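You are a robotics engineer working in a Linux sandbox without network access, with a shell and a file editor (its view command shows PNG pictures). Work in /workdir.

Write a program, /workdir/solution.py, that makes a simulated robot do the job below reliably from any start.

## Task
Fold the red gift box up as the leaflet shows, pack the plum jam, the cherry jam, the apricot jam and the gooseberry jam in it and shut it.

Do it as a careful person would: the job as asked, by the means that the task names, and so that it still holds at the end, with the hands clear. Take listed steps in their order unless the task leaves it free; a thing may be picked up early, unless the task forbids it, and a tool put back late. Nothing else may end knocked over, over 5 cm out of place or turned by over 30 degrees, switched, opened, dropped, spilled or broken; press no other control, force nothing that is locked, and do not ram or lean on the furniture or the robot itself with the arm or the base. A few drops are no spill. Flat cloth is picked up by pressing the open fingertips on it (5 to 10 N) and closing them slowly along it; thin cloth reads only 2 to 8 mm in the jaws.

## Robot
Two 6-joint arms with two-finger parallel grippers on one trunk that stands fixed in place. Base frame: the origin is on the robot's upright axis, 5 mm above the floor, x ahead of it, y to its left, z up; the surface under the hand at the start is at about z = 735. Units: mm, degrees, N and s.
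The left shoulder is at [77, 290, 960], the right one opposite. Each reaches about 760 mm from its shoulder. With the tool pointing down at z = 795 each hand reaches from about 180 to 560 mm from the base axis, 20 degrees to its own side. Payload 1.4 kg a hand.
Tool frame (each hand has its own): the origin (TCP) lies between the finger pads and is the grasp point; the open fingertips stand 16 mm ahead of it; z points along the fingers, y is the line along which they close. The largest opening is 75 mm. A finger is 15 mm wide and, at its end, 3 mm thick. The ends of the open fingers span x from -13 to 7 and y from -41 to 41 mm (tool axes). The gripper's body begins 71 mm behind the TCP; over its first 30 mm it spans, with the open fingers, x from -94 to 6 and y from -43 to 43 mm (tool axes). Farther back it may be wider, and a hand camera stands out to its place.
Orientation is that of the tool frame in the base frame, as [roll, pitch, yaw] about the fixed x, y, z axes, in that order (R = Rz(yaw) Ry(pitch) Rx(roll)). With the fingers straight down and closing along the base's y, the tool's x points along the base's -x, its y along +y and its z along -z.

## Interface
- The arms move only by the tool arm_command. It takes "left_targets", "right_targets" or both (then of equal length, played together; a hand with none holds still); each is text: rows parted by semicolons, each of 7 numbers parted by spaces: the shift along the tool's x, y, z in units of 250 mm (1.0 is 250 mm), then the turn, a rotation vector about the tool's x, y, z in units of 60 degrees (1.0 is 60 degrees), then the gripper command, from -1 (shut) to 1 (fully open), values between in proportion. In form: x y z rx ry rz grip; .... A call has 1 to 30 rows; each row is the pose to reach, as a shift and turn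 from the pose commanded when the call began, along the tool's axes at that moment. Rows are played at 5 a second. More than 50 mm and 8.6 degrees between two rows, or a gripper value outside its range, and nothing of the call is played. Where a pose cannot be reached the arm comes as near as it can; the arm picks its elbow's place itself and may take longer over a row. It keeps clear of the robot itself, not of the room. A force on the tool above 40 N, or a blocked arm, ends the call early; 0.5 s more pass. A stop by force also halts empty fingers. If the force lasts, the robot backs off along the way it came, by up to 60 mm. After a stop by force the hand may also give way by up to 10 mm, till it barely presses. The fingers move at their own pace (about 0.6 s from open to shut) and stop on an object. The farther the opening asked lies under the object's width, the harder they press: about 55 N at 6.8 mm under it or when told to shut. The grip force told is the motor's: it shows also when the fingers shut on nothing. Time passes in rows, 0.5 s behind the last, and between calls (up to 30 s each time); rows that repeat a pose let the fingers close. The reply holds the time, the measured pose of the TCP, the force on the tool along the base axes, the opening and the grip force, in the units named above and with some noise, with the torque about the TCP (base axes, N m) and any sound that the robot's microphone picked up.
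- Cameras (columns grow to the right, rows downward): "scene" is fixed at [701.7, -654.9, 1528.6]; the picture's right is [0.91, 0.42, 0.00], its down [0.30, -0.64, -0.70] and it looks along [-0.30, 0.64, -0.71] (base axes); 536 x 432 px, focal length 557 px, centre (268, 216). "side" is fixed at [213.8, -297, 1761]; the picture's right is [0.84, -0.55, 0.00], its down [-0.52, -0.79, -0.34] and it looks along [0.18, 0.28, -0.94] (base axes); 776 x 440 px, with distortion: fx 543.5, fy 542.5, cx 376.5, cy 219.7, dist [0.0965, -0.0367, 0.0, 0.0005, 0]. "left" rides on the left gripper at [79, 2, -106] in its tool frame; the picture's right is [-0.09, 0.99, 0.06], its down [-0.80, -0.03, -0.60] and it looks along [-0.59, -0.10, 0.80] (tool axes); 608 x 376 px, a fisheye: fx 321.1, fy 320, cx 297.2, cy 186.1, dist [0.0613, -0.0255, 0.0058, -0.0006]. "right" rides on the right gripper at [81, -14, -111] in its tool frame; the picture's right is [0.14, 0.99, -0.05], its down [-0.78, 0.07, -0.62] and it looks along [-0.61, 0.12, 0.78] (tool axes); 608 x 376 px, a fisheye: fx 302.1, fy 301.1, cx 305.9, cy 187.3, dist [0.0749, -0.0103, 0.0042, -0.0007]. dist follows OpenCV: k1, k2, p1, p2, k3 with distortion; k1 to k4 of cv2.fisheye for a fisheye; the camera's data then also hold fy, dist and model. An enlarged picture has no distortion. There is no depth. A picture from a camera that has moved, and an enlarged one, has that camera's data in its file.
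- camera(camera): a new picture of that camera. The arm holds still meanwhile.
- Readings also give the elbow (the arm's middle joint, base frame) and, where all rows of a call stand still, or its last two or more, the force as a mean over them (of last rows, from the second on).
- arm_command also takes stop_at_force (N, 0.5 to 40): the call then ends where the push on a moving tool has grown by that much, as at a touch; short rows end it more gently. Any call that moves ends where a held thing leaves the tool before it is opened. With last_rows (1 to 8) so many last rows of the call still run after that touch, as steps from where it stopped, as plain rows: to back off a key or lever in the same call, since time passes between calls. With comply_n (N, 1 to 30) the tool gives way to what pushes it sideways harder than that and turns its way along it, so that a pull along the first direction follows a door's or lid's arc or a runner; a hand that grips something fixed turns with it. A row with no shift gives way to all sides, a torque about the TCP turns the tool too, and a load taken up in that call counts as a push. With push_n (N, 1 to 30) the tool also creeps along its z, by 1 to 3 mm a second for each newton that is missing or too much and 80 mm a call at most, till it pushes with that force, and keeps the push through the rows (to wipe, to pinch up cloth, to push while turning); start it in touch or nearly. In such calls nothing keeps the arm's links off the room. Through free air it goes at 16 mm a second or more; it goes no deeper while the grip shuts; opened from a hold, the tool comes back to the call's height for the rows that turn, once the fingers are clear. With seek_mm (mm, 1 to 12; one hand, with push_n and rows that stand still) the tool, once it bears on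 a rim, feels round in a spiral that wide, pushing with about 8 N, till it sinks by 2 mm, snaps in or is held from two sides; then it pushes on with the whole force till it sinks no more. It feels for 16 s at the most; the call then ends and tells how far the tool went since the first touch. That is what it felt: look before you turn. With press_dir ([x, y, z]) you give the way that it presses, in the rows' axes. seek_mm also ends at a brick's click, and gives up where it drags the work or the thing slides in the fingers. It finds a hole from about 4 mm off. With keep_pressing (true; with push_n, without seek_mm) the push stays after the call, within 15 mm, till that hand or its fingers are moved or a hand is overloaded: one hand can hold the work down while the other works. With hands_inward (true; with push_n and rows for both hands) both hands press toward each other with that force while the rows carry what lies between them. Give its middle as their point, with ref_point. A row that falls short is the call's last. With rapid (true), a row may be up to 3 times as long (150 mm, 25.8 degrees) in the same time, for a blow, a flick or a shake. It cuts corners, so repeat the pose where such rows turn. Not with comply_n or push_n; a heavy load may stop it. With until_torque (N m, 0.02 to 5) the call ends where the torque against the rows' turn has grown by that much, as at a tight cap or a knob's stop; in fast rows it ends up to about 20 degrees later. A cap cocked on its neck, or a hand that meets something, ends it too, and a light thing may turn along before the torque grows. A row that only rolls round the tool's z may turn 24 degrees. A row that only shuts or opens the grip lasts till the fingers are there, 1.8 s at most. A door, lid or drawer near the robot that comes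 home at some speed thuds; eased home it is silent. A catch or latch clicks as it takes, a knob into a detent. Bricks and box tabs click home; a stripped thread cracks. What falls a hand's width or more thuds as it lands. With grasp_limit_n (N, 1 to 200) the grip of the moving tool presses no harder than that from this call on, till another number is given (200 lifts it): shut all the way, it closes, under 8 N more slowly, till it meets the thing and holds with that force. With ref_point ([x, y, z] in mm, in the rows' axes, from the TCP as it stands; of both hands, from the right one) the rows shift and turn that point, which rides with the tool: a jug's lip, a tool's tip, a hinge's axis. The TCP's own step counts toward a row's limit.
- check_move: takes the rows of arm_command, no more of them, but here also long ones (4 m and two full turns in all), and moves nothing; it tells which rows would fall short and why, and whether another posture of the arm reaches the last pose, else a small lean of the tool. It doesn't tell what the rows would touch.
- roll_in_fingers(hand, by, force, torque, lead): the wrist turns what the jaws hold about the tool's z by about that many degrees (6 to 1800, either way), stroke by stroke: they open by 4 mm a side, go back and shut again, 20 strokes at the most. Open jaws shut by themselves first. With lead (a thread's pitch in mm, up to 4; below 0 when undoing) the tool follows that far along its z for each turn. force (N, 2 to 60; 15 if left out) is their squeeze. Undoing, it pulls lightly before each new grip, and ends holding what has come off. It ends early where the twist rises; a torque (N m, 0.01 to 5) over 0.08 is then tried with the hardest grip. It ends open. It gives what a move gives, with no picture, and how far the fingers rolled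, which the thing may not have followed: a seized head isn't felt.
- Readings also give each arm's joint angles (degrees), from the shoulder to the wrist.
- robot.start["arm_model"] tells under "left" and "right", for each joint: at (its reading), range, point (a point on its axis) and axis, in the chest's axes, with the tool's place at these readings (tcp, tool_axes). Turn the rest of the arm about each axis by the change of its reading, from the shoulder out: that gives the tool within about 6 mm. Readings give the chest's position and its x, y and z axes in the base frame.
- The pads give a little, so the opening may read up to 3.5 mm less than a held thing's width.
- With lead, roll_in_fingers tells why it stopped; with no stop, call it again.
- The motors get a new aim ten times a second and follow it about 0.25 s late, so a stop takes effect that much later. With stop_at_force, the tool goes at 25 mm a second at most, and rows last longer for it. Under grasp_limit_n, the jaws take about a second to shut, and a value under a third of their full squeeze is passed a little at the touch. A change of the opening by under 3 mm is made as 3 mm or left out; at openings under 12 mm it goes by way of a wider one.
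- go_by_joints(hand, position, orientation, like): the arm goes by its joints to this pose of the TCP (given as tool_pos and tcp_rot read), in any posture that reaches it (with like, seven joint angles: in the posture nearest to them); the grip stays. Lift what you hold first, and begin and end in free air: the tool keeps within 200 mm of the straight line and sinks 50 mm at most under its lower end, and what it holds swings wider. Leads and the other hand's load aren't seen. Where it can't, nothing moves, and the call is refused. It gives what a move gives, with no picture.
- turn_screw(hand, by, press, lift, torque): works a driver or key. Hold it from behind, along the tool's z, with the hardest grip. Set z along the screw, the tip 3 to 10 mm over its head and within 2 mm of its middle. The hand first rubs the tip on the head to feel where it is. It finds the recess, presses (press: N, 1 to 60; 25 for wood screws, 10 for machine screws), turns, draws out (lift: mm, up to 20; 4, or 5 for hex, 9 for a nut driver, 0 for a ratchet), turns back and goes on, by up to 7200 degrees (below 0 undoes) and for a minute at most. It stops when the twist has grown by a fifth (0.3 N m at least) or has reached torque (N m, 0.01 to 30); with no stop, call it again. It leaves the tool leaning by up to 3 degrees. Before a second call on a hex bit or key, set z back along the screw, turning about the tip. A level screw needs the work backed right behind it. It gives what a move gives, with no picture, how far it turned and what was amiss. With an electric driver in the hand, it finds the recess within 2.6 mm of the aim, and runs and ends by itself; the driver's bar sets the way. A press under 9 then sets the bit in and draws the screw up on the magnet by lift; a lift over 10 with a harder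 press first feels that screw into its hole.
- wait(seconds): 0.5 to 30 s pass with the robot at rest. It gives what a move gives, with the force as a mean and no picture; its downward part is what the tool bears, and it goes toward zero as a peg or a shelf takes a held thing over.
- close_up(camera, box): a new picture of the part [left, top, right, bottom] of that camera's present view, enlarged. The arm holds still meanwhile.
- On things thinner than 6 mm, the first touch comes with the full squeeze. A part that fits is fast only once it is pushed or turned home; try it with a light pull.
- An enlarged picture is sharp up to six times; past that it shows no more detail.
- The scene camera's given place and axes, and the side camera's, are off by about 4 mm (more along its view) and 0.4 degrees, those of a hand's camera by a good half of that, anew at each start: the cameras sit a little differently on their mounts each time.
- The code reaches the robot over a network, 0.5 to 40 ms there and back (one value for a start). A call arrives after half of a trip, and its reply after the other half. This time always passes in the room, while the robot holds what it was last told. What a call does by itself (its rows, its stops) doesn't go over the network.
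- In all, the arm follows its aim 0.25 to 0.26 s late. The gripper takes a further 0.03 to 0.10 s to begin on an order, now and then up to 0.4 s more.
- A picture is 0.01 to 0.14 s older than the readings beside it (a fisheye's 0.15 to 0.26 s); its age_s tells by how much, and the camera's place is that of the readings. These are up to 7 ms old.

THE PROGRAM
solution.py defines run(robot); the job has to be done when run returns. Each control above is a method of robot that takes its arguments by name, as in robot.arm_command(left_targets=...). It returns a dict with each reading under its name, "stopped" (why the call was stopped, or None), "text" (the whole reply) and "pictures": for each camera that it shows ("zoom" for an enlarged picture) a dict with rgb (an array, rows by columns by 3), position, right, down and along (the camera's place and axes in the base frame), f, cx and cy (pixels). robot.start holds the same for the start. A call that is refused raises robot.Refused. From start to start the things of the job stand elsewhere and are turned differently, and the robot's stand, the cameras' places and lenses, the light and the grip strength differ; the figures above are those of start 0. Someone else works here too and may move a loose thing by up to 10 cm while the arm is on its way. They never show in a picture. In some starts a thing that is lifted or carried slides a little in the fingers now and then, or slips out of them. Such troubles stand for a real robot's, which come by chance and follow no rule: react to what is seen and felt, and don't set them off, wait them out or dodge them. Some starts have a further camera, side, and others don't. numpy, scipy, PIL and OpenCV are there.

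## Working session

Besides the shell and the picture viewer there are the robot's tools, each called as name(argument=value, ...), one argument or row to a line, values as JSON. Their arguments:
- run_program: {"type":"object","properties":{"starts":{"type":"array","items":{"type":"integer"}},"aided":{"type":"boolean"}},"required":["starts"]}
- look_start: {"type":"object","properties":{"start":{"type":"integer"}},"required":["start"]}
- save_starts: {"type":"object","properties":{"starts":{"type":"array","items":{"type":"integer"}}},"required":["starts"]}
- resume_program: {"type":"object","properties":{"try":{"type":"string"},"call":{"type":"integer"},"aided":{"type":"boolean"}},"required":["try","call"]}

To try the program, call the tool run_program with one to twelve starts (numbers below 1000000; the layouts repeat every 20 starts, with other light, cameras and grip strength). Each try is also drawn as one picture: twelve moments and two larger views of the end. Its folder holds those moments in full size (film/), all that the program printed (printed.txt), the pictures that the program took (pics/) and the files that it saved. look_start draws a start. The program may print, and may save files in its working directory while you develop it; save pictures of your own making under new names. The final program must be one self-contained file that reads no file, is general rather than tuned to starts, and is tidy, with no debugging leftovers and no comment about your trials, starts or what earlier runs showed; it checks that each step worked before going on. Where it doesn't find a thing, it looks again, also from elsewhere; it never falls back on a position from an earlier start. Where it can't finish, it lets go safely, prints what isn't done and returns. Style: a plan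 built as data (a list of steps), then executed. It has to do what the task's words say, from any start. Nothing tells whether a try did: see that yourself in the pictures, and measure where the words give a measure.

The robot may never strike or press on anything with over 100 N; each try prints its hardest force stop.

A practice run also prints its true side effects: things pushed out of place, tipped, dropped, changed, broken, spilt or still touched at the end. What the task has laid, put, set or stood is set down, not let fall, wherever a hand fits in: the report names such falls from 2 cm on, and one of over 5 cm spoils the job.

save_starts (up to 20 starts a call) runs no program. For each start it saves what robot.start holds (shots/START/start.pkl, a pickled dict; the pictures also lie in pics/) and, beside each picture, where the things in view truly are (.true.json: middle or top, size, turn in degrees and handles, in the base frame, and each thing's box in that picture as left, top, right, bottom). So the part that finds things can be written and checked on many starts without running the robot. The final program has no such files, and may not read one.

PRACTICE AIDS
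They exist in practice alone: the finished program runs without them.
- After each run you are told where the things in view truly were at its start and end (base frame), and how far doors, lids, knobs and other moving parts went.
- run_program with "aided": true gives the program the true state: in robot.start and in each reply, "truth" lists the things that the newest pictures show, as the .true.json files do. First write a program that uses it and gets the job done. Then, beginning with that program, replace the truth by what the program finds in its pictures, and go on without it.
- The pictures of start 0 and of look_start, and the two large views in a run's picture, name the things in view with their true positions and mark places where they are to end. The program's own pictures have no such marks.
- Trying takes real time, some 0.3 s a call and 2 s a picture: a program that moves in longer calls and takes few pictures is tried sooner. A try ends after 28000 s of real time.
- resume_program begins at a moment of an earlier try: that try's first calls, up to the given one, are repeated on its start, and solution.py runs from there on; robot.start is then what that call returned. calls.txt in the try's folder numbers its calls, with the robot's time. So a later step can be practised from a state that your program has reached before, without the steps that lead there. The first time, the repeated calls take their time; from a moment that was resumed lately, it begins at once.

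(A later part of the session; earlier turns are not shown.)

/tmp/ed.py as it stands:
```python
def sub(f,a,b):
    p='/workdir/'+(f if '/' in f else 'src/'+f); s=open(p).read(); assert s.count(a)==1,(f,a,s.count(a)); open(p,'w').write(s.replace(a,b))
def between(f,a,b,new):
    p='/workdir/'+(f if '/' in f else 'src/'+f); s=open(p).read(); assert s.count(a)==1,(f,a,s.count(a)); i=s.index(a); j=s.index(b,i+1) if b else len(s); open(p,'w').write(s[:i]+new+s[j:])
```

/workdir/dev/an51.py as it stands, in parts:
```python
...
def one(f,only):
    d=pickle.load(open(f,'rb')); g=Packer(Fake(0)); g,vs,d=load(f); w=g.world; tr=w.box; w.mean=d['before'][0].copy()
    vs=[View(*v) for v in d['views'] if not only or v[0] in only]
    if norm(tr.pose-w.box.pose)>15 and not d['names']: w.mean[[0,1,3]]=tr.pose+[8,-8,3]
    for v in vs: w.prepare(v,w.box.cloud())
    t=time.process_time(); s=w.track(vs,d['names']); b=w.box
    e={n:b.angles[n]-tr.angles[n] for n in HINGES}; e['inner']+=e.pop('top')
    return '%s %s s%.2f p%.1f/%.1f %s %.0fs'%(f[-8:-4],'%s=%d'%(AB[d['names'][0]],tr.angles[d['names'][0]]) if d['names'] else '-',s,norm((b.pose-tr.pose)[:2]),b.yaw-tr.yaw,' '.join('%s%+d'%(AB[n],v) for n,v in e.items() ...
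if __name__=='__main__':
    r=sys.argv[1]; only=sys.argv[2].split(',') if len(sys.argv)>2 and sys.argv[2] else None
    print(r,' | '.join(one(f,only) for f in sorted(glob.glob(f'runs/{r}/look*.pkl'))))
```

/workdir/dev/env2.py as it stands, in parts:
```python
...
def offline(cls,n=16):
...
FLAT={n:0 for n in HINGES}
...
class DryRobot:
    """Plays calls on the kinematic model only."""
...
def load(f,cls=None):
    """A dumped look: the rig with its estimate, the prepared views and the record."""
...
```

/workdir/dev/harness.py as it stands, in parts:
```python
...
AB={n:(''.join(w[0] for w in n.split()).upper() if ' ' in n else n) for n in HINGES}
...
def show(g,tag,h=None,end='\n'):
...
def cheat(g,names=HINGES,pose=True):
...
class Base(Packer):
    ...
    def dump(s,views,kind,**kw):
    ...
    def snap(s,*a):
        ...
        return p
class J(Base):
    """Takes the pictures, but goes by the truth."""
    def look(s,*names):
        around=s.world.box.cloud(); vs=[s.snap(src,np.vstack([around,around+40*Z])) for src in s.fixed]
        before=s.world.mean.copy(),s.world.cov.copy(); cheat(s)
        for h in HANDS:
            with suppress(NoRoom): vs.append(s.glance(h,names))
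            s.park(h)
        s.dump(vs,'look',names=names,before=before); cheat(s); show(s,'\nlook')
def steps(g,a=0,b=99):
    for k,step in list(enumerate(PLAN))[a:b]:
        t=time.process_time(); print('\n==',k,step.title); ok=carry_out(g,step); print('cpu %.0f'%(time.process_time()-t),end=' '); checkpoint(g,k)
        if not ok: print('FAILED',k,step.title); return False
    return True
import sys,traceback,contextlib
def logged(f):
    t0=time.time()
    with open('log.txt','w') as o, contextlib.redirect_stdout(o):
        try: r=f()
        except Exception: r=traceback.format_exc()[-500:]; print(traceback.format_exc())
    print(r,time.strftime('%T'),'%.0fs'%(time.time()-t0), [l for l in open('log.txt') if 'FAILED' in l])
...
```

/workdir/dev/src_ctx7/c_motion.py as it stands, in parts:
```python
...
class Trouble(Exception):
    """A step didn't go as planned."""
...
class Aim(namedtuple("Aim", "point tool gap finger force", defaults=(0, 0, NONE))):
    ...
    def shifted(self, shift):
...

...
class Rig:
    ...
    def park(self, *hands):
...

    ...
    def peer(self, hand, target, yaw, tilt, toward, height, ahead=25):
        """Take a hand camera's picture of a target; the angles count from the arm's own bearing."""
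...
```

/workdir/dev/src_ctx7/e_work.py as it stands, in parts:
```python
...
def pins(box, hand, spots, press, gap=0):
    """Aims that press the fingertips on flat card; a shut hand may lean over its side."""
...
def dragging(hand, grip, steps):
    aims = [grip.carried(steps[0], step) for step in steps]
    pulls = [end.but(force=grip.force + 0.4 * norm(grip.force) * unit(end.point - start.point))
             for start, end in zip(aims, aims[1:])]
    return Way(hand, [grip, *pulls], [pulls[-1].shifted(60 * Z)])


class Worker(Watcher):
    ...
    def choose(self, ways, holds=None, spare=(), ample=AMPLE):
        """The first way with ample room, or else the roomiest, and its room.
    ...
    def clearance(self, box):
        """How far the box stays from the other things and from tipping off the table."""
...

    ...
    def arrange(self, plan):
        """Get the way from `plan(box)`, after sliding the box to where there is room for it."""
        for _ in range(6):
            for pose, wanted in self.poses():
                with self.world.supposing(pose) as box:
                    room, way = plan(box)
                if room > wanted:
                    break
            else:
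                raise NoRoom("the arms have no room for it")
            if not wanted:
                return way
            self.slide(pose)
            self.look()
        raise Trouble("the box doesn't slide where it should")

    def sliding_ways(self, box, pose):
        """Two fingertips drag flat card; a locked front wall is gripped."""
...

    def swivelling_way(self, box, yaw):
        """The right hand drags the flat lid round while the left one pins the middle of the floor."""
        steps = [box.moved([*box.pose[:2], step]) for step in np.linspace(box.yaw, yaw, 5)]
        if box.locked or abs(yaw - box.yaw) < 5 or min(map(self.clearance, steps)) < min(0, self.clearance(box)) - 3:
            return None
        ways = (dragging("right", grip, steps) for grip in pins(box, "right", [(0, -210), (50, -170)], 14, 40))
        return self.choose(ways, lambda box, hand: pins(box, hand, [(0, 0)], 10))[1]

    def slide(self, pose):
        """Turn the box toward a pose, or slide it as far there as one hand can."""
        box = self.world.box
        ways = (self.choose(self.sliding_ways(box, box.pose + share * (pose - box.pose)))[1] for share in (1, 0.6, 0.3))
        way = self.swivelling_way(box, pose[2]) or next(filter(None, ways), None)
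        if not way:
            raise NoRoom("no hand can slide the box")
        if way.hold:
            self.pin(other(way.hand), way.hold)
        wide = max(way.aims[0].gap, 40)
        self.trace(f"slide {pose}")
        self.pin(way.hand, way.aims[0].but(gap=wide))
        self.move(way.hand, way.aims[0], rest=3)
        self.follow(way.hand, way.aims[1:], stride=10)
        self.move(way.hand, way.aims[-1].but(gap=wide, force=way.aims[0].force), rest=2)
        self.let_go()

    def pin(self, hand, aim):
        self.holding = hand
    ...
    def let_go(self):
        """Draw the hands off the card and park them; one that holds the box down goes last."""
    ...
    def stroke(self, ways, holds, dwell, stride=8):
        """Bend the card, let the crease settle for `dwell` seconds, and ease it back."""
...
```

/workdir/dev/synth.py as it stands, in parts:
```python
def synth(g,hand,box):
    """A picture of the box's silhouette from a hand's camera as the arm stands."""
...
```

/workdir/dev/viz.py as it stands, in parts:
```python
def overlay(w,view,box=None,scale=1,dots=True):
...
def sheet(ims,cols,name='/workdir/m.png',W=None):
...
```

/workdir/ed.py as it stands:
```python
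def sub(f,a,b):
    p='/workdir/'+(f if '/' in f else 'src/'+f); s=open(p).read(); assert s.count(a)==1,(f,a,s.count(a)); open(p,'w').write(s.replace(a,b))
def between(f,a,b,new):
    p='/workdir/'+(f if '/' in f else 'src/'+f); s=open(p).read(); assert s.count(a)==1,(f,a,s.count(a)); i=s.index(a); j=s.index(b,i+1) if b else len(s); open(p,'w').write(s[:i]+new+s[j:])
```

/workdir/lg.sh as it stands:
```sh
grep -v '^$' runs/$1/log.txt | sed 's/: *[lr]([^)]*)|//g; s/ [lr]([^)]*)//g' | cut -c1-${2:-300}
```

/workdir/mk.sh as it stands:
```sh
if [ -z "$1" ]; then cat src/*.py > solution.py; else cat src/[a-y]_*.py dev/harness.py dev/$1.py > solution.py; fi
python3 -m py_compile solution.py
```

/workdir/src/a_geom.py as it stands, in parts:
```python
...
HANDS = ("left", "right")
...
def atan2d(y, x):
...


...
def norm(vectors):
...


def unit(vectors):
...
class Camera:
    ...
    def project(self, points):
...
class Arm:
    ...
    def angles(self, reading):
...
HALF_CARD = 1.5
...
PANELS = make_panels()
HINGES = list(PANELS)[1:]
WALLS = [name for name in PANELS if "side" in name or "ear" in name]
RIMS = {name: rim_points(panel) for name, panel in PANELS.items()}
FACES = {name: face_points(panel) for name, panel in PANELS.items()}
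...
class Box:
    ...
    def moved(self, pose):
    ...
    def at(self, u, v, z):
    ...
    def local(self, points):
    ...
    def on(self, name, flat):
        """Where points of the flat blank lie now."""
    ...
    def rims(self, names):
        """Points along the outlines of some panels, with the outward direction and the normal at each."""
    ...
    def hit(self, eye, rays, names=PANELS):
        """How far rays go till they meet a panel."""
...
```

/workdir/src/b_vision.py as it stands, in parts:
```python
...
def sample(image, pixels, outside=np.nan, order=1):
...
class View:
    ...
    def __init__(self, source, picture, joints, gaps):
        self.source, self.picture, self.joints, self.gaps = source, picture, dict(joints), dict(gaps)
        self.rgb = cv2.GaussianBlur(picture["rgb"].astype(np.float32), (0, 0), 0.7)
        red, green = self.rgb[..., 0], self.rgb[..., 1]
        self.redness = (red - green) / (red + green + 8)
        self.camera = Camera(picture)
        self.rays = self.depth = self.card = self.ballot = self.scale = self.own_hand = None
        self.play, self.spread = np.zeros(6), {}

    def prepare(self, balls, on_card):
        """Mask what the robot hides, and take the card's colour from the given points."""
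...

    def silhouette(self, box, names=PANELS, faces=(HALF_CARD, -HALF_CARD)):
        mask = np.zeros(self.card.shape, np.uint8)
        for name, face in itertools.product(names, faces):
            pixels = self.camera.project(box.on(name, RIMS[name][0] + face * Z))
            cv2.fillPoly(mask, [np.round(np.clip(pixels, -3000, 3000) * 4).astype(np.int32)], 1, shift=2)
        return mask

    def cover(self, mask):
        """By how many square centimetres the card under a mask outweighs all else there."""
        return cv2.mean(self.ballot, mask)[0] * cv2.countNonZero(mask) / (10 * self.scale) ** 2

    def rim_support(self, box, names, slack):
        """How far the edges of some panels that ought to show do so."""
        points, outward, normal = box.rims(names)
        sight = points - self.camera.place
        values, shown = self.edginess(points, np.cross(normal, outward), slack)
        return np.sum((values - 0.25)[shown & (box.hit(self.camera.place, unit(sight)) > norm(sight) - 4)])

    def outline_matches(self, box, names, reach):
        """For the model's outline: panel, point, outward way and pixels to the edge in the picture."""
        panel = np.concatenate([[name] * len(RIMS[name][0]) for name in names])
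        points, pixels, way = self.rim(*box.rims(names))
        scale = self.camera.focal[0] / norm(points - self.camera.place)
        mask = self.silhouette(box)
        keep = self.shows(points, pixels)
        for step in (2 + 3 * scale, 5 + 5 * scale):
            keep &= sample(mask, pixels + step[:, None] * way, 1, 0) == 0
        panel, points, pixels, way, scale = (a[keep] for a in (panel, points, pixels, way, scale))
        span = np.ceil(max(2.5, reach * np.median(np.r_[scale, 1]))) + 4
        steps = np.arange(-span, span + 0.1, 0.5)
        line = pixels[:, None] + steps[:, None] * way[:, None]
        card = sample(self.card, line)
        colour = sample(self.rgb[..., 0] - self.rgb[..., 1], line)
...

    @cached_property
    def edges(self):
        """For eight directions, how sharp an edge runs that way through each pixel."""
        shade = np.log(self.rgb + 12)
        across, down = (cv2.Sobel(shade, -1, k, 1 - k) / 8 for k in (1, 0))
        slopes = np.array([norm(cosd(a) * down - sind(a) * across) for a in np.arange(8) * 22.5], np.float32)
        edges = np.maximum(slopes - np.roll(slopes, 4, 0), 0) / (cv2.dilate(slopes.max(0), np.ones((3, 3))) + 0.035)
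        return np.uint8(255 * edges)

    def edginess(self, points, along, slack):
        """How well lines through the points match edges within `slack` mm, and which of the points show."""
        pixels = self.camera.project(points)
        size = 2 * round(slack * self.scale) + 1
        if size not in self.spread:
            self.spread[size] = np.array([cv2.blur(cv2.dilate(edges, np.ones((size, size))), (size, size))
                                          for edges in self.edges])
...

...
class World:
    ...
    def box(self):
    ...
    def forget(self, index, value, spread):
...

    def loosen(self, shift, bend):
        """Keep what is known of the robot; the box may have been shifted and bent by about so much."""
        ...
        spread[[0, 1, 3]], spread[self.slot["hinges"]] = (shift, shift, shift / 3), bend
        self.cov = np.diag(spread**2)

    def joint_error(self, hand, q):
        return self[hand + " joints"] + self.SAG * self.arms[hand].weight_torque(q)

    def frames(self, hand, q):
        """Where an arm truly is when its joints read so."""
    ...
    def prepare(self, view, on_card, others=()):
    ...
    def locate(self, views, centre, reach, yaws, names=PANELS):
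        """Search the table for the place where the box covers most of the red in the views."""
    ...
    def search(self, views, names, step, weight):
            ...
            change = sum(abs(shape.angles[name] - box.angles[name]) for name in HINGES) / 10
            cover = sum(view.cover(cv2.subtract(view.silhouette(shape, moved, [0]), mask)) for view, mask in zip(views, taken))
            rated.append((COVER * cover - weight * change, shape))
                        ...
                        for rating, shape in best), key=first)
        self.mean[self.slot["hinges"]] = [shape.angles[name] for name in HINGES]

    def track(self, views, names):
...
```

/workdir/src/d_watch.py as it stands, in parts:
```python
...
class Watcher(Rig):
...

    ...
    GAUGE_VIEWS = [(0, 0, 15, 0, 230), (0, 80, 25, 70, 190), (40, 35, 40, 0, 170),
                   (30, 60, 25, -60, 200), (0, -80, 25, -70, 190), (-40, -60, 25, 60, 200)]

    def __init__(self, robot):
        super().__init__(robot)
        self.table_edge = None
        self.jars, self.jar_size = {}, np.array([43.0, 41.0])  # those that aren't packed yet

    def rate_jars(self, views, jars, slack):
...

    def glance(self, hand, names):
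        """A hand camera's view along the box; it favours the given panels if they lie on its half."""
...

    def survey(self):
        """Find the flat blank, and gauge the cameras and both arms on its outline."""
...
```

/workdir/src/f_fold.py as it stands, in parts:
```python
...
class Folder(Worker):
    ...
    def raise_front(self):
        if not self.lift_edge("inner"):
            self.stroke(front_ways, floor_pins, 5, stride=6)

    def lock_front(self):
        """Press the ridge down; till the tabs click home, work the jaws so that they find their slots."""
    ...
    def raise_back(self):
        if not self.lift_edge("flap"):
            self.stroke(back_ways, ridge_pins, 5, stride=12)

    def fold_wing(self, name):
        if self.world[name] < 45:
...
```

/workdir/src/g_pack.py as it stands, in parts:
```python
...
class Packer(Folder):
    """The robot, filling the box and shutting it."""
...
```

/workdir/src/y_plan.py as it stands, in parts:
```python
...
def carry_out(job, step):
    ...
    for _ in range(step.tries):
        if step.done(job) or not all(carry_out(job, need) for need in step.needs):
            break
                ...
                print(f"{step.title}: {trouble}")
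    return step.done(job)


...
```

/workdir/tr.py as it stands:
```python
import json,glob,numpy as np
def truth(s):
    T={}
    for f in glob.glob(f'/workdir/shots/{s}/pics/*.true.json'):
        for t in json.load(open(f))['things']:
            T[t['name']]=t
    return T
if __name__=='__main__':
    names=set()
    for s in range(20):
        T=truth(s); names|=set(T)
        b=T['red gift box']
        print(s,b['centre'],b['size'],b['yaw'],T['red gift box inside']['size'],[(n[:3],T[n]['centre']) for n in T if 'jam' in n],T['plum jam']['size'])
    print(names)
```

View /workdir/m.png

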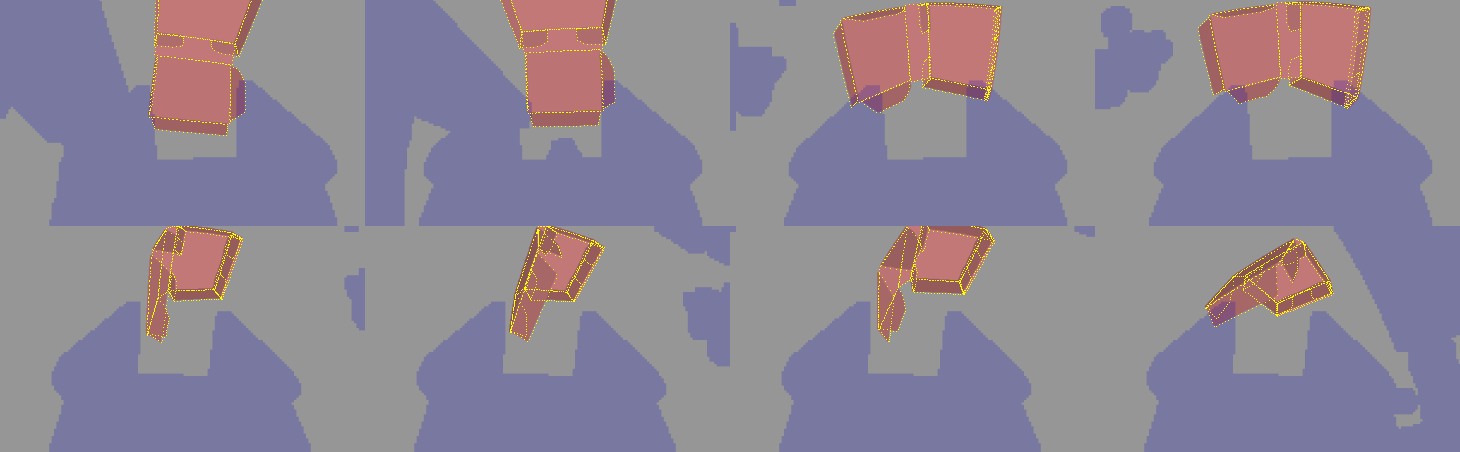

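```bash
cd /workdir; python3 - <<'E'
exec(open('/workdir/ed.py').read())
a='src/a_geom.py'; b='src/b_vision.py'; d='src/d_watch.py'
sub(b,"        self.redness = (red - green) / (red + green + 8)\n","        self.redness = (red - green) / np.clip(1.6 * (red + green - 48), 30, red + green + 8)  # shadows look pale\n")
between(b,"    def silhouette(self","    def cover(self",'''    def silhouette(self, box, names=PANELS):
        """A mask of the faces that some panels turn to the camera."""
        mask = np.zeros(self.card.shape, np.uint8)
        for name in names:
            axes, origin = box.frames[name]
            face = HALF_CARD * np.sign((self.camera.place - origin) @ axes[:, 2])
            pixels = self.camera.project(box.on(name, RIMS[name][0] + face * Z))
            cv2.fillPoly(mask, [np.round(np.clip(pixels, -3000, 3000) * 4).astype(np.int32)], 1, shift=2)
        return mask

''')
sub(b,"view.silhouette(shape, moved, [0])","view.silhouette(shape, moved)")
sub(b,"for step in (2 + 3 * scale, 5 + 5 * scale):","for step in (1.5 + 0.2 * scale, 2 + 3 * scale, 5 + 5 * scale):")
between(b,"    def rim_support(self","    def outline_matches",'''    @cached_property
    def cuts(self):
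        """Thin pale lines on the red, as where a cut edge shows in front of other card."""
        lines = cv2.morphologyEx(np.clip(self.card, 0, 1.2), cv2.MORPH_BLACKHAT, np.ones((7, 7)))
        return cv2.GaussianBlur(np.clip(5 * lines - 0.3, 0, 2), (0, 0), 1)

    def rim_support(self, box, names, slack):
        """How far the edges of some panels that ought to show do so."""
        points, outward, normal = box.rims(names)
        sight = points - self.camera.place
        values, shown = self.edginess(points, np.cross(normal, outward), slack)
        values += np.maximum(-np.sum(unit(sight) * outward, 1), 0) * sample(self.cuts, self.camera.project(points), 0)
        return np.sum((values - 0.25)[shown & (box.hit(self.camera.place, unit(sight)) > norm(sight) - 4)])

''')
sub(b,'''        self.cov = np.diag(spread**2)
''','''        self.cov = np.diag(spread**2)
        for name in SQUARED if self.box.locked else ():
            self.forget(self.slot[name], 89.5, 0.01)
''')
sub(a,'''RIMS = {name''','''SQUARED = ["front", "top", "inner", *(name for name in WALLS if "back" not in name)]  # by the locked front wall
RIMS = {name''')
E
export OMP_NUM_THREADS=1 OPENBLAS_NUM_THREADS=1; sed -i "s/ %.0fs'%(f\[-8/'%(f[-8/; s/,time.process_time()-t)$/)/; s/for f in sorted(glob.glob(f'runs\/{r}\/look\*.pkl')))/for f in sorted(glob.glob(f'runs\/{r}\/look*.pkl'))[int(sys.argv[3]):] if pickle.load(open(f,'rb'))['names'])/" dev/an51.py; python3 dev/an51.py 071_start12 left,right 14 & python3 dev/an51.py 071_start6 left,right,side 17 > /tmp/o2; wait; cat /tmp/o2; grep -A1 "slide" runs/071_start12/log.txt | sed 's/: *[lr]([^)]*)|//g; s/ [lr]([^)]*)//g; s/[LR][SFB]E*=[0-9]* *//g; s/box=//g' | cut -c1-120 | tr '\n' ' '
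```

```text
071_start12 0486 LFE=84 s0.98 p1.0/0.1  | 0513 RFE=80 s0.99 p1.7/-0.5  | 0540 LBE=82 s0.98 p1.0/-0.7 RW+3 | 0567 RBE=83 s0.97 p0.8/0.2  | 0596 front=0 s0.98 p1.7/-0.1  | 0625 front=0 s0.98 p1.0/-0.7  | 0657 front=52 s0.96 p1.3/-0.7 inner-3 | 0811 front=49 s0.95 p1.0/-0.8 inner-3 | 0853 front=89 s0.95 p2.9/-0.9  | 0876 LBE=100 s0.94 p2.6/-0.2 LW+5 | 0899 RBE=100 s0.97 p2.3/-0.8 LW+4 | 0928 back=0 s0.98 p1.6/-0.6  | 0959 back=46 s0.80 p1.4/-0.6 flap-9 | 1009 LW=59 s0.86 p2.3/-0.5  | 1032 LW=99 s0.88 p2.1/-0.4  | 1069 RW=65 s0.85 p1.8/-0.5 flap-3 RW-3 | 1092 RW=99 s0.82 p1.2/-0.6 back+6 lid-6 flap-5 | 1119 flap=55 s0.87 p2.1/-0.2 flap-9 | 1301 lid=51 s0.78 p4.7/-0.6 back+22 lid-30 flap+21 LBE+9 LW+23 RBE+11 | 1348 flap=45 s0.83 p0.9/-0.1 flap-7 | 1388 lid=94 s0.89 p0.9/-0.8 lid-7 flap+26 LW-22 RW-17
071_start6 0553 LFE=79 s0.97 p0.2/-0.3  | 0580 RFE=80 s0.97 p0.5/0.5  | 0607 LBE=78 s0.97 p0.2/-0.1  | 0634 RBE=82 s0.96 p0.5/0.0  | 0662 front=0 s0.96 p1.0/0.0 flap-4 | 0694 front=52 s0.92 p0.9/-0.0 inner-5 LFE-3 | 0734 front=52 s0.90 p1.1/0.1 inner-12 flap+4 RFE-4 | 0779 front=89 s0.86 p0.7/0.6 flap+4 | 0802 LBE=99 s0.87 p0.4/0.2  | 0825 RBE=99 s0.89 p0.4/0.6  | 0853 back=0 s0.90 p0.1/0.6  | 0884 back=45 s0.80 p0.1/-0.1  | 0918 LW=58 s0.81 p0.2/0.6  | 0941 LW=99 s0.81 p0.3/0.5  | 0978 RW=65 s0.82 p0.1/-0.0  | 1001 RW=69 s0.83 p0.2/0.1  | 1024 RW=69 s0.82 p0.1/0.2  | 1047 RW=69 s0.83 p0.3/0.1 flap-3 | 1070 RW=99 s0.79 p0.2/0.2 flap-4 | 1093 flap=55 s0.76 p0.2/0.2 flap-5 | 1396 lid=93 s0.85 p3.0/-0.3 flap-23 LBE+9 LW-19 RBE+10 RW-14
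slide [331. -15.  -6.]: |: 301,-76,-15|: 302,-76,-15| look 303,-77,-14 slide [331. -15.  -6.]: |: 304,-77,-14|: 304,-77,-13| look 306,-77,-13 -- slide [361. -55.  -6.]: |: 303,-75,-13| look 304,-76,-12 slide [361. -55.  -6.]: | look 305,-75,-12 slide [361. -55.  -6.]: |: 306,-75,-12|: 306,-75,-11| look 308,-74,-11  slide [361. -55.  -6.]: |: 324,-69,-11|: 340,-63,-11|: 354,-57,-10| look 356,-56,-10 -- slide [361.  25.   0.]: |: 353,-55,-7 | look 355,-54,-6  slide [361.  25.   0.]: | look 356,-53,-6 slide [361.  25.   0.]: | look 358,-52,-6 slide [361.  25.   0.]: |: 358,-52,-5| look 359,-52,-5 slide [361.  25.   0.]: |: 360,-34,-5 front=51 |: 361,-11,-5 front=50|: 363,12,-4| look 363,13,-4 inner=46 slide [361.  25.   0.]: |: 363,14,-4|: 362,17,-4|: 362,20,-3| look  roll the front wall over till it locks: the box doesn't slide where it should  -- slide [361. -15. -12.]: |: 363,9,-5 front=90 inner=92|: 362,-4,-8|: 361,-15,-12| look 361,-16,-12 front=89 top=87 back=44 -- slide [361. -55.   0.]: |: 362,-37,-11 front=90 inner=92|: 362,-44,-6|: 360,-53,-1 back=49| look front=89 top=86 inner=93 
```

```bash
cd /workdir; cat > dev/an55.py <<'E'
exec(open('/workdir/dev/env2.py').read())
for r in ('071_start12','071_start6','071_start15','071_start0'):
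    poses=[np.array(x.split(),float) for x in re.findall(r'slide \[([^\]]*)\]',open(f'runs/{r}/log.txt').read())]
    for f in sorted(glob.glob(f'runs/{r}/look*.pkl')):
        d=pickle.load(open(f,'rb'))
        if d['names'] or not poses or d['cargo']: continue
        g=offline(Packer,int(r[9:])); w=g.world; w.mean=d['before'][0].copy(); g.things=d['things']; g.table_edge=100; box=w.box; pose=poses.pop(0)
        if box.locked: continue
        ways = (g.choose(g.sliding_ways(box, box.pose + share * (pose - box.pose)))[1] for share in (1, 0.6, 0.3))
        way = g.swivelling_way(box, pose[2]) or next(filter(None, ways), None); a=way.aims[0]; z=-a.tool[:,2]
        print(r[9:],f[-8:-4],way.hand[0],'SW' if way.hold else '  ',box.local(a.point)[:2].round(),'lean %d toward %d'%(np.degrees(np.arccos(z[2])),atan2d(z[1],z[0])),'want',(pose-box.pose).round(),'got',(d['mean'][[0,1,3]]-box.pose).round())
E
python3 dev/an55.py
```

```text
12 0163 r SW [   0. -210.] lean 25 toward -75 want [30. 60. 10.] got [ 4. -1.  2.]
12 0189 r SW [  -0. -210.] lean 25 toward -73 want [26. 61.  8.] got [3. 0. 1.]
12 0242 r SW [  -0. -210.] lean 25 toward -72 want [57. 20.  7.] got [2. 0. 1.]
12 0268 r SW [   0. -210.] lean 25 toward -101 want [55. 20.  6.] got [1. 1. 0.]
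12 0294 r SW [   0. -210.] lean 25 toward -101 want [54. 19.  6.] got [3. 1. 1.]
12 0314 l    [ -0. -30.] lean 10 toward 49 want [51. 18.  5.] got [48. 18.  1.]
12 0683 r SW [   0. -210.] lean 25 toward -96 want [ 7. 80.  7.] got [3. 2. 1.]
12 0709 r SW [  -0. -210.] lean 25 toward -95 want [ 4. 78.  6.] got [1. 1. 0.]
12 0735 r SW [  -0. -210.] lean 25 toward -95 want [ 3. 77.  6.] got [2. 1. 0.]
12 0761 r SW [  -0. -210.] lean 25 toward -95 want [ 1. 76.  6.] got [1. 0. 1.]
12 0781 l    [ -0. -30.] lean 10 toward 55 want [-0. 76.  5.] got [ 4. 65.  1.]
12 0801 l    [  0. -30.] lean 10 toward 56 want [-4. 11.  4.] got [-1.  7.  1.]
6 0106 r SW [   0. -210.] lean 25 toward -85 want [-36.  27. -11.] got [-6.  0. -4.]
6 0132 r SW [  -0. -210.] lean 25 toward -89 want [-30.  27.  -7.] got [-3.  0. -2.]
6 0299 r SW [   0. -210.] lean 25 toward -62 want [ 26.  29. -10.] got [-3.  0. -1.]
6 0325 r SW [   0. -210.] lean 25 toward -63 want [29. 29. -9.] got [-3.  1. -2.]
6 0351 r SW [  -0. -210.] lean 25 toward -65 want [32. 28. -7.] got [-2.  1. -1.]
6 0377 r SW [   0. -210.] lean 25 toward -66 want [34. 27. -6.] got [-1.  1.  0.]
6 0403 r SW [   0. -210.] lean 25 toward -66 want [35. 26. -6.] got [-2.  1. -1.]
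6 0423 l    [  0. -30.] lean 10 toward 52 want [37. 25. -5.] got [37. 23. -1.]
15 0097 l    [ -0. -30.] lean 25 toward 56 want [-64. -21.  -2.] got [-54. -17.   0.]
15 0243 r SW [  -0. -210.] lean 25 toward -65 want [11. -5. -6.] got [-2.  1.  0.]
15 0269 r SW [  -0. -210.] lean 25 toward -65 want [13. -6. -6.] got [-1.  1.  0.]
15 0295 r SW [  -0. -210.] lean 25 toward -65 want [14. -7. -6.] got [-2.  1. -1.]
15 0321 r SW [  -0. -210.] lean 25 toward -66 want [16. -8. -5.] got [-1.  1. -1.]
15 0341 l    [ -0. -30.] lean 10 toward 52 want [17. -9. -4.] got [14. -7. -2.]
0 0097 l    [  0. -30.] lean 25 toward 51 want [ 36. -63.  -3.] got [ 35. -52.  -4.]
0 0198 l    [  0. -30.] lean 25 toward 49 want [ 25. -55.   5.] got [ 28. -44.   1.]
0 0277 l    [  0. -30.] lean 10 toward 50 want [ 31. -10.   4.] got [32. -6.  1.]
```

```bash
cd /workdir; grep "slide" runs/071_start12/log.txt | head -3 | cut -c1-220;  grep "slide" runs/071_start6/log.txt | head -4 | cut -c1-220; grep -A1 "slide" runs/070_start9/log.txt | head -12 | cut -c1-200
```

```text
slide [331. -15.  -6.]: |:  r(6,-212,0 g39)|:  r(8,-213,0 g39)|: box=301,-76,-15 r(9,-214,1 g39)|: box=302,-76,-15 r(14,-214,1 g39)|
slide [331. -15.  -6.]: |:  r(5,-212,0 g39)|:  r(6,-213,1 g39)|: box=304,-77,-14 r(8,-214,1 g39)|: box=304,-77,-13 r(8,-214,1 g39)|
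slide [361. -55.  -6.]: |:  r(6,-212,0 g39)|:  r(7,-213,1 g39)|:  r(8,-213,1 g39)|: box=303,-75,-13 r(11,-214,1 g39)|
slide [361. -15.  -6.]: |:  r(-8,-210,-1 g39)|: box=396,-44,4 r(-11,-212,-1 g39)|: box=395,-45,2 r(-12,-211,-1 g39)|: box=393,-45,1 r(-15,-213,-1 g39)|
slide [361. -15.  -6.]: |:  r(-8,-211,-2 g39)|:  r(-11,-212,-1 g39)|: box=391,-44,0 r(-11,-213,-1 g39)|: box=390,-45,-1 r(-10,-213,-1 g39)|
slide [361. -15. -12.]: |:  r(-9,-209,0 g39)|:  r(-10,-210,0 g39)|: box=335,-46,-2 r(-11,-211,0 g39)|:  r(-14,-211,0 g39)|
slide [361. -15. -12.]: |:  r(-8,-211,0 g39)|:  r(-11,-212,0 g39)|: box=332,-46,-4 r(-7,-213,0 g39)|:  r(-10,-214,0 g39)|
slide [361. -15. -12.]: |: box=366,-1,-46 l(3,-19,-1 g70)|: box=354,-27,-45 l(7,-35,0 g70)|: box=365,-7,-45 l(8,-17,0 g70)|: box=357,-29,-44 l(13,-29,0 g70)|: box=363,-8,-43 l(12,-11,0 g70)|: box=361,
look box=361,-18,-43
slide [361. -15. -12.]: |: box=370,-5,-42 l(4,-20,0 g70)|: box=359,-30,-41 l(6,-34,0 g70)|: box=368,-8,-41 l(8,-17,-1 g70)|: box=362,-32,-40 l(12,-29,0 g70)|: box=363,-28,-40 l(12,-14,-1 g70)|
look box=363,-26,-40
slide [361. -15. -12.]: |: box=371,-11,-39 l(2,-22,-1 g70)|: box=360,-38,-38 l(3,-37,1 g70)|: box=370,-11,-38 l(5,-19,-1 g70)|: box=363,-36,-37 l(8,-31,0 g70)|: box=364,-30,-37 l(8,-16,-1 g70)|
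look box=364,-28,-37
slide [361. -15. -12.]: |: box=372,-11,-37 l(3,-23,-1 g70)|: box=364,-35,-36 l(4,-39,0 g70)|: box=372,-7,-36 l(6,-19,-1 g70)|: box=369,-13,-36 l(6,-27,0 g70)|
look box=368,-15,-35
slide [361. -15. -12.]: |: box=375,0,-35 l(1,-26,-1 g70)|: box=370,-29,-35 l(2,-41,0 g70)|: box=376,-5,-35 l(4,-21,-1 g70)|: box=372,-13,-34 l(4,-30,0 g70)|
look box=370,-15,-34
raise the left side: the box doesn't slide where it should
```

```bash
cd /workdir; grep -c "def track\|def cuts\|SQUARED" src/a_geom.py src/b_vision.py; grep -n "def look\|def glance" src/*.py; python3 - <<'E'
exec(open('/workdir/ed.py').read())
e='src/e_work.py'; d='src/d_watch.py'; y='src/y_plan.py'; b='src/b_vision.py'
between(e,"    def swivelling_way(","    def slide(self",'''    def swivelling_way(self, box, pose):
        """The right hand drags the flat lid round, a little too far, while the left one pins the floor."""
        swing = pose[2] - box.yaw
        steps = [box.moved(box.pose + step * Z) for step in np.linspace(0, swing + 6 * np.sign(swing), 5)]
        if (box.locked or abs(swing) < (3 if norm((pose - box.pose)[:2]) < 20 else 12)
                or min(map(self.clearance, steps[:-1])) < min(0, self.clearance(box)) - 3):
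            return None
        ways = (dragging("right", grip, steps) for grip in pins(box, "right", [(0, -210), (50, -170)], 20, 40))
        return self.choose(ways, lambda box, hand: pins(box, hand, [(0, 0)], 7))[1]

''')
sub(e,"self.swivelling_way(box, pose[2])","self.swivelling_way(box, pose)")
sub(e,"[pulls[-1].shifted(60 * Z)])","[pulls[-1].shifted(60 * Z)], style=steps[-1].pose)")
sub(e,"""        self.let_go()

    def pin(""","""        self.world.mean[[0, 1, 3]] = way.style
        self.let_go()

    def pin(""")
sub(e,"""        for _ in range(6):
            for pose, wanted""","""        if self.lost:
            self.look(*HINGES)
        for _ in range(8):
            for pose, wanted""")
sub(d,"""        self.table_edge = None
""","""        self.table_edge = None
        self.lost = False  # whether the last look failed to make the box out
""")
sub(d,"""(-40, -60, 25, 60, 200)]
""","""(-40, -60, 25, 60, 200)]
    # Yaw and tilt of the views of the box; each hand leans toward its own end of it.
    GLANCES = {"left": [(-90, 20), (0, 25)], "right": [(0, 12)]}
""")
between(d,"    def glance(self","    def survey(self",'''    def views_of_box(self, margin=0):
        box = self.world.box
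        cloud = box.cloud()
        low, high = box.local(cloud).min(0), box.local(cloud).max(0)
        around = np.vstack([cloud - [margin, margin, 0], cloud + [margin, margin, 40]])
        views = [self.snap(source, around) for source in self.fixed]
        for hand, glances in self.GLANCES.items():
            for yaw, tilt in glances:
                target = box.at(0, (low[1] + high[1]) / 2 * (yaw == 0), 0.3 * high[2])
                bearing = self.bearing(hand, target) - box.yaw
                with suppress(NoRoom):
                    views.append(self.peer(hand, target, yaw - bearing, tilt, -90 * self.arms[hand].signs[0] - bearing, 270, 52))
            self.park(hand)
        for view in views:
            self.world.prepare(view, around if margin else cloud)
        return views

    def look(self, *names):
        """See where the box is, after the given hinges were bent; if it isn't found so, search more widely."""
        world, self.lost = self.world, True
        known = world.mean.copy()
        for margin in (0, 120):
            views, box = self.views_of_box(margin), world.box
            for reach, hinges in ((0, names), (130, names), (0, HINGES), (130, HINGES))[not names:]:
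                if reach:
                    world.locate(views, box.place, reach, box.yaw + np.arange(-40, 41, 4))
                if world.track(views, hinges) > 0.65:
                    self.lost = False
                    return
                world.mean = known.copy()
        raise Trouble("the box can't be made out")

''')
sub(y,"""        if step.done(job) or not all(""","""        if step.done(job) and not job.lost or not all(""")
sub(y,"    return step.done(job)\n","    return step.done(job) and not job.lost\n")
sub('src/f_fold.py',"""            self.stroke(back_ways, ridge_pins, 5, stride=12)
""","""            self.stroke(back_ways, ridge_pins, 5, stride=12)
            self.world.expect(back=46, lid=24)
""")
sub('src/f_fold.py',"""            self.stroke(front_ways, floor_pins, 5, stride=6)
""","""            self.stroke(front_ways, floor_pins, 5, stride=6)
            self.world.expect(front=52, top=25, inner=25)
""")
sub(b,"    def loosen(self",'''    def expect(self, **angles):
        self.mean[[self.slot[name] for name in angles]] = list(angles.values())

    def loosen(self''')
sub(b,"""        self.mean[self.slot["hinges"]] = [shape.angles[name] for name in HINGES]
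""","""        self.expect(**shape.angles)
""")
between('dev/harness.py',"class J(Base):","def steps(",'''class J(Base):
    """Looks for real; with the truth at hand, tells the error and rescues a bad look."""
    def views_of_box(s,margin=0):
        vs=s.views=super().views_of_box(margin); return vs
    def look(s,*names):
        w=s.world; before=w.mean.copy(),w.cov.copy(); shares=[]; tr=w.track
        w.track=lambda *a:(shares.append(tr(*a)),shares[-1])[1]
        try: super().look(*names)
        finally:
            del w.track; b=w.box; got=w.mean.copy(); show(s,'\\nlook',end=' '); print('s',*['%.2f'%v for v in shares],end=' ')
            if s.robot.T:
                cheat(s); t=w.box; e={n:b.angles[n]-t.angles[n] for n in HINGES}; e['inner']+=e.pop('top'); p=norm((b.pose-t.pose)[:2])
                print('p%.1f/%.1f'%(p,b.yaw-t.yaw),*['%s%+d'%(AB[n],v) for n,v in e.items() if abs(v)>3.5],end=' ')
            else: print(b.pose.round(),*['%s=%d'%(AB[n],b.angles[n]) for n in names],end=' ')
            s.dump(s.views,'look',names=names,before=before,got=got)
            if s.robot.T and t.angles['lid']<85 and(p>8 or max(map(abs,e.values()))>25): print('RESCUE',end=' '); s.lost=False
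            else: w.mean=got
            print()
''')
E
sh mk.sh x7 && sh dev/da.sh 2>&1 | grep -c "|20$"; cat dev/da.sh
```

```text
src/a_geom.py:1
src/b_vision.py:3
src/d_watch.py:123:    def glance(self, hand, names):
20
export OMP_NUM_THREADS=1 OPENBLAS_NUM_THREADS=1
(python3 dev/dryall.py 0 1 2 3 4 5 6 7 8 9 > /tmp/a.txt 2>&1 & python3 dev/dryall.py 10 11 12 13 14 15 16 17 18 19 > /tmp/b.txt 2>&1; wait); cat /tmp/a.txt /tmp/b.txt | sed -E 's/(\|[0-9]+ )+(\|[0-9]+)/\2/g; s/slide//g' | cut -c1-420
```

```bash
cd /workdir; cat > dev/an56.py <<'E'
exec(open('/workdir/dev/env2.py').read()); exec(open('/workdir/dev/synth.py').read())
r=DryRobot(0); g=r.g=Packer(r); g.fixed={}; g.snap=lambda h:synth(g,h,g.world.box); w=g.world; ims=[]
for pose,ang in (((355,-14,736,-47),{}),((258,101,736,-4),{}),((430,-92,736,5),{'left side':70}),((361,-15,736,-6),{**dict.fromkeys(HINGES,90),'back':44,'lid':24,'flap':20,'left wing':0,'right wing':0})):
    w.mean[:4]=pose; w.expect(**{**FLAT,**ang}); g.park(*HANDS); vs=g.views_of_box(); print(len(vs),[w.box.local(v.camera.place).round() for v in vs]); ims+=[overlay(w,v,scale=.4) for v in vs]
sheet(ims,6)
E
python3 dev/an56.py
```

```text
3 [array([-110.,  228.,  320.]), array([-198.,   86.,  332.]), array([-134., -161.,  392.])]
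3 [array([ -1., 255., 322.]), array([-132.,  102.,  354.]), array([-134., -157.,  388.])]
3 [array([  4., 253., 334.]), array([-128.,   98.,  365.]), array([-160., -160.,  388.])]
3 [array([-61., 246., 386.]), array([-127.,  120.,  419.]), array([-183., -187.,  421.])]
```

View /workdir/m.png

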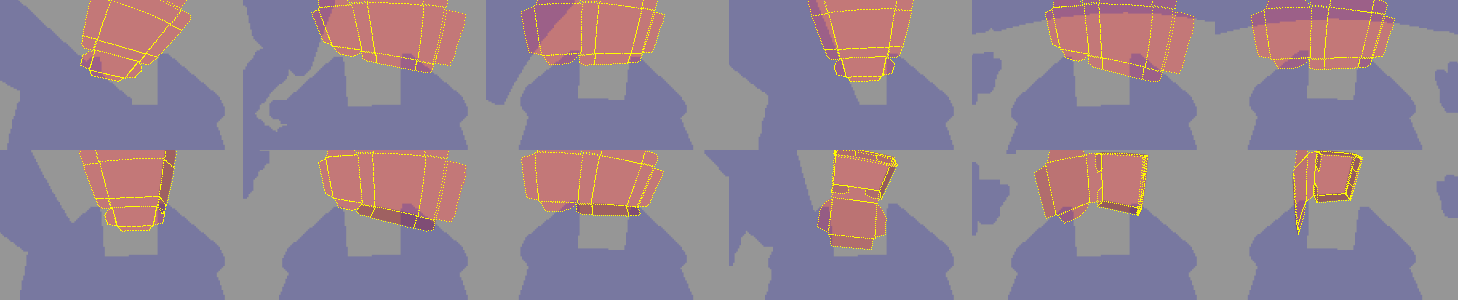

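```bash
cd /workdir; python3 - <<'E'
exec(open('/workdir/ed.py').read())
d='src/d_watch.py'
sub(d,"(low[1] + high[1]) / 2 * (yaw == 0)","high[1] - 110 if yaw else (low[1] + high[1]) / 2")
sub(d,"270, 52))","270, 60))")
E
sh mk.sh x7; df -h /workdir | tail -1; du -sh runs
```

```text
/dev/vda        252G  5.1G   77G   7% /
3.5G	runs
```

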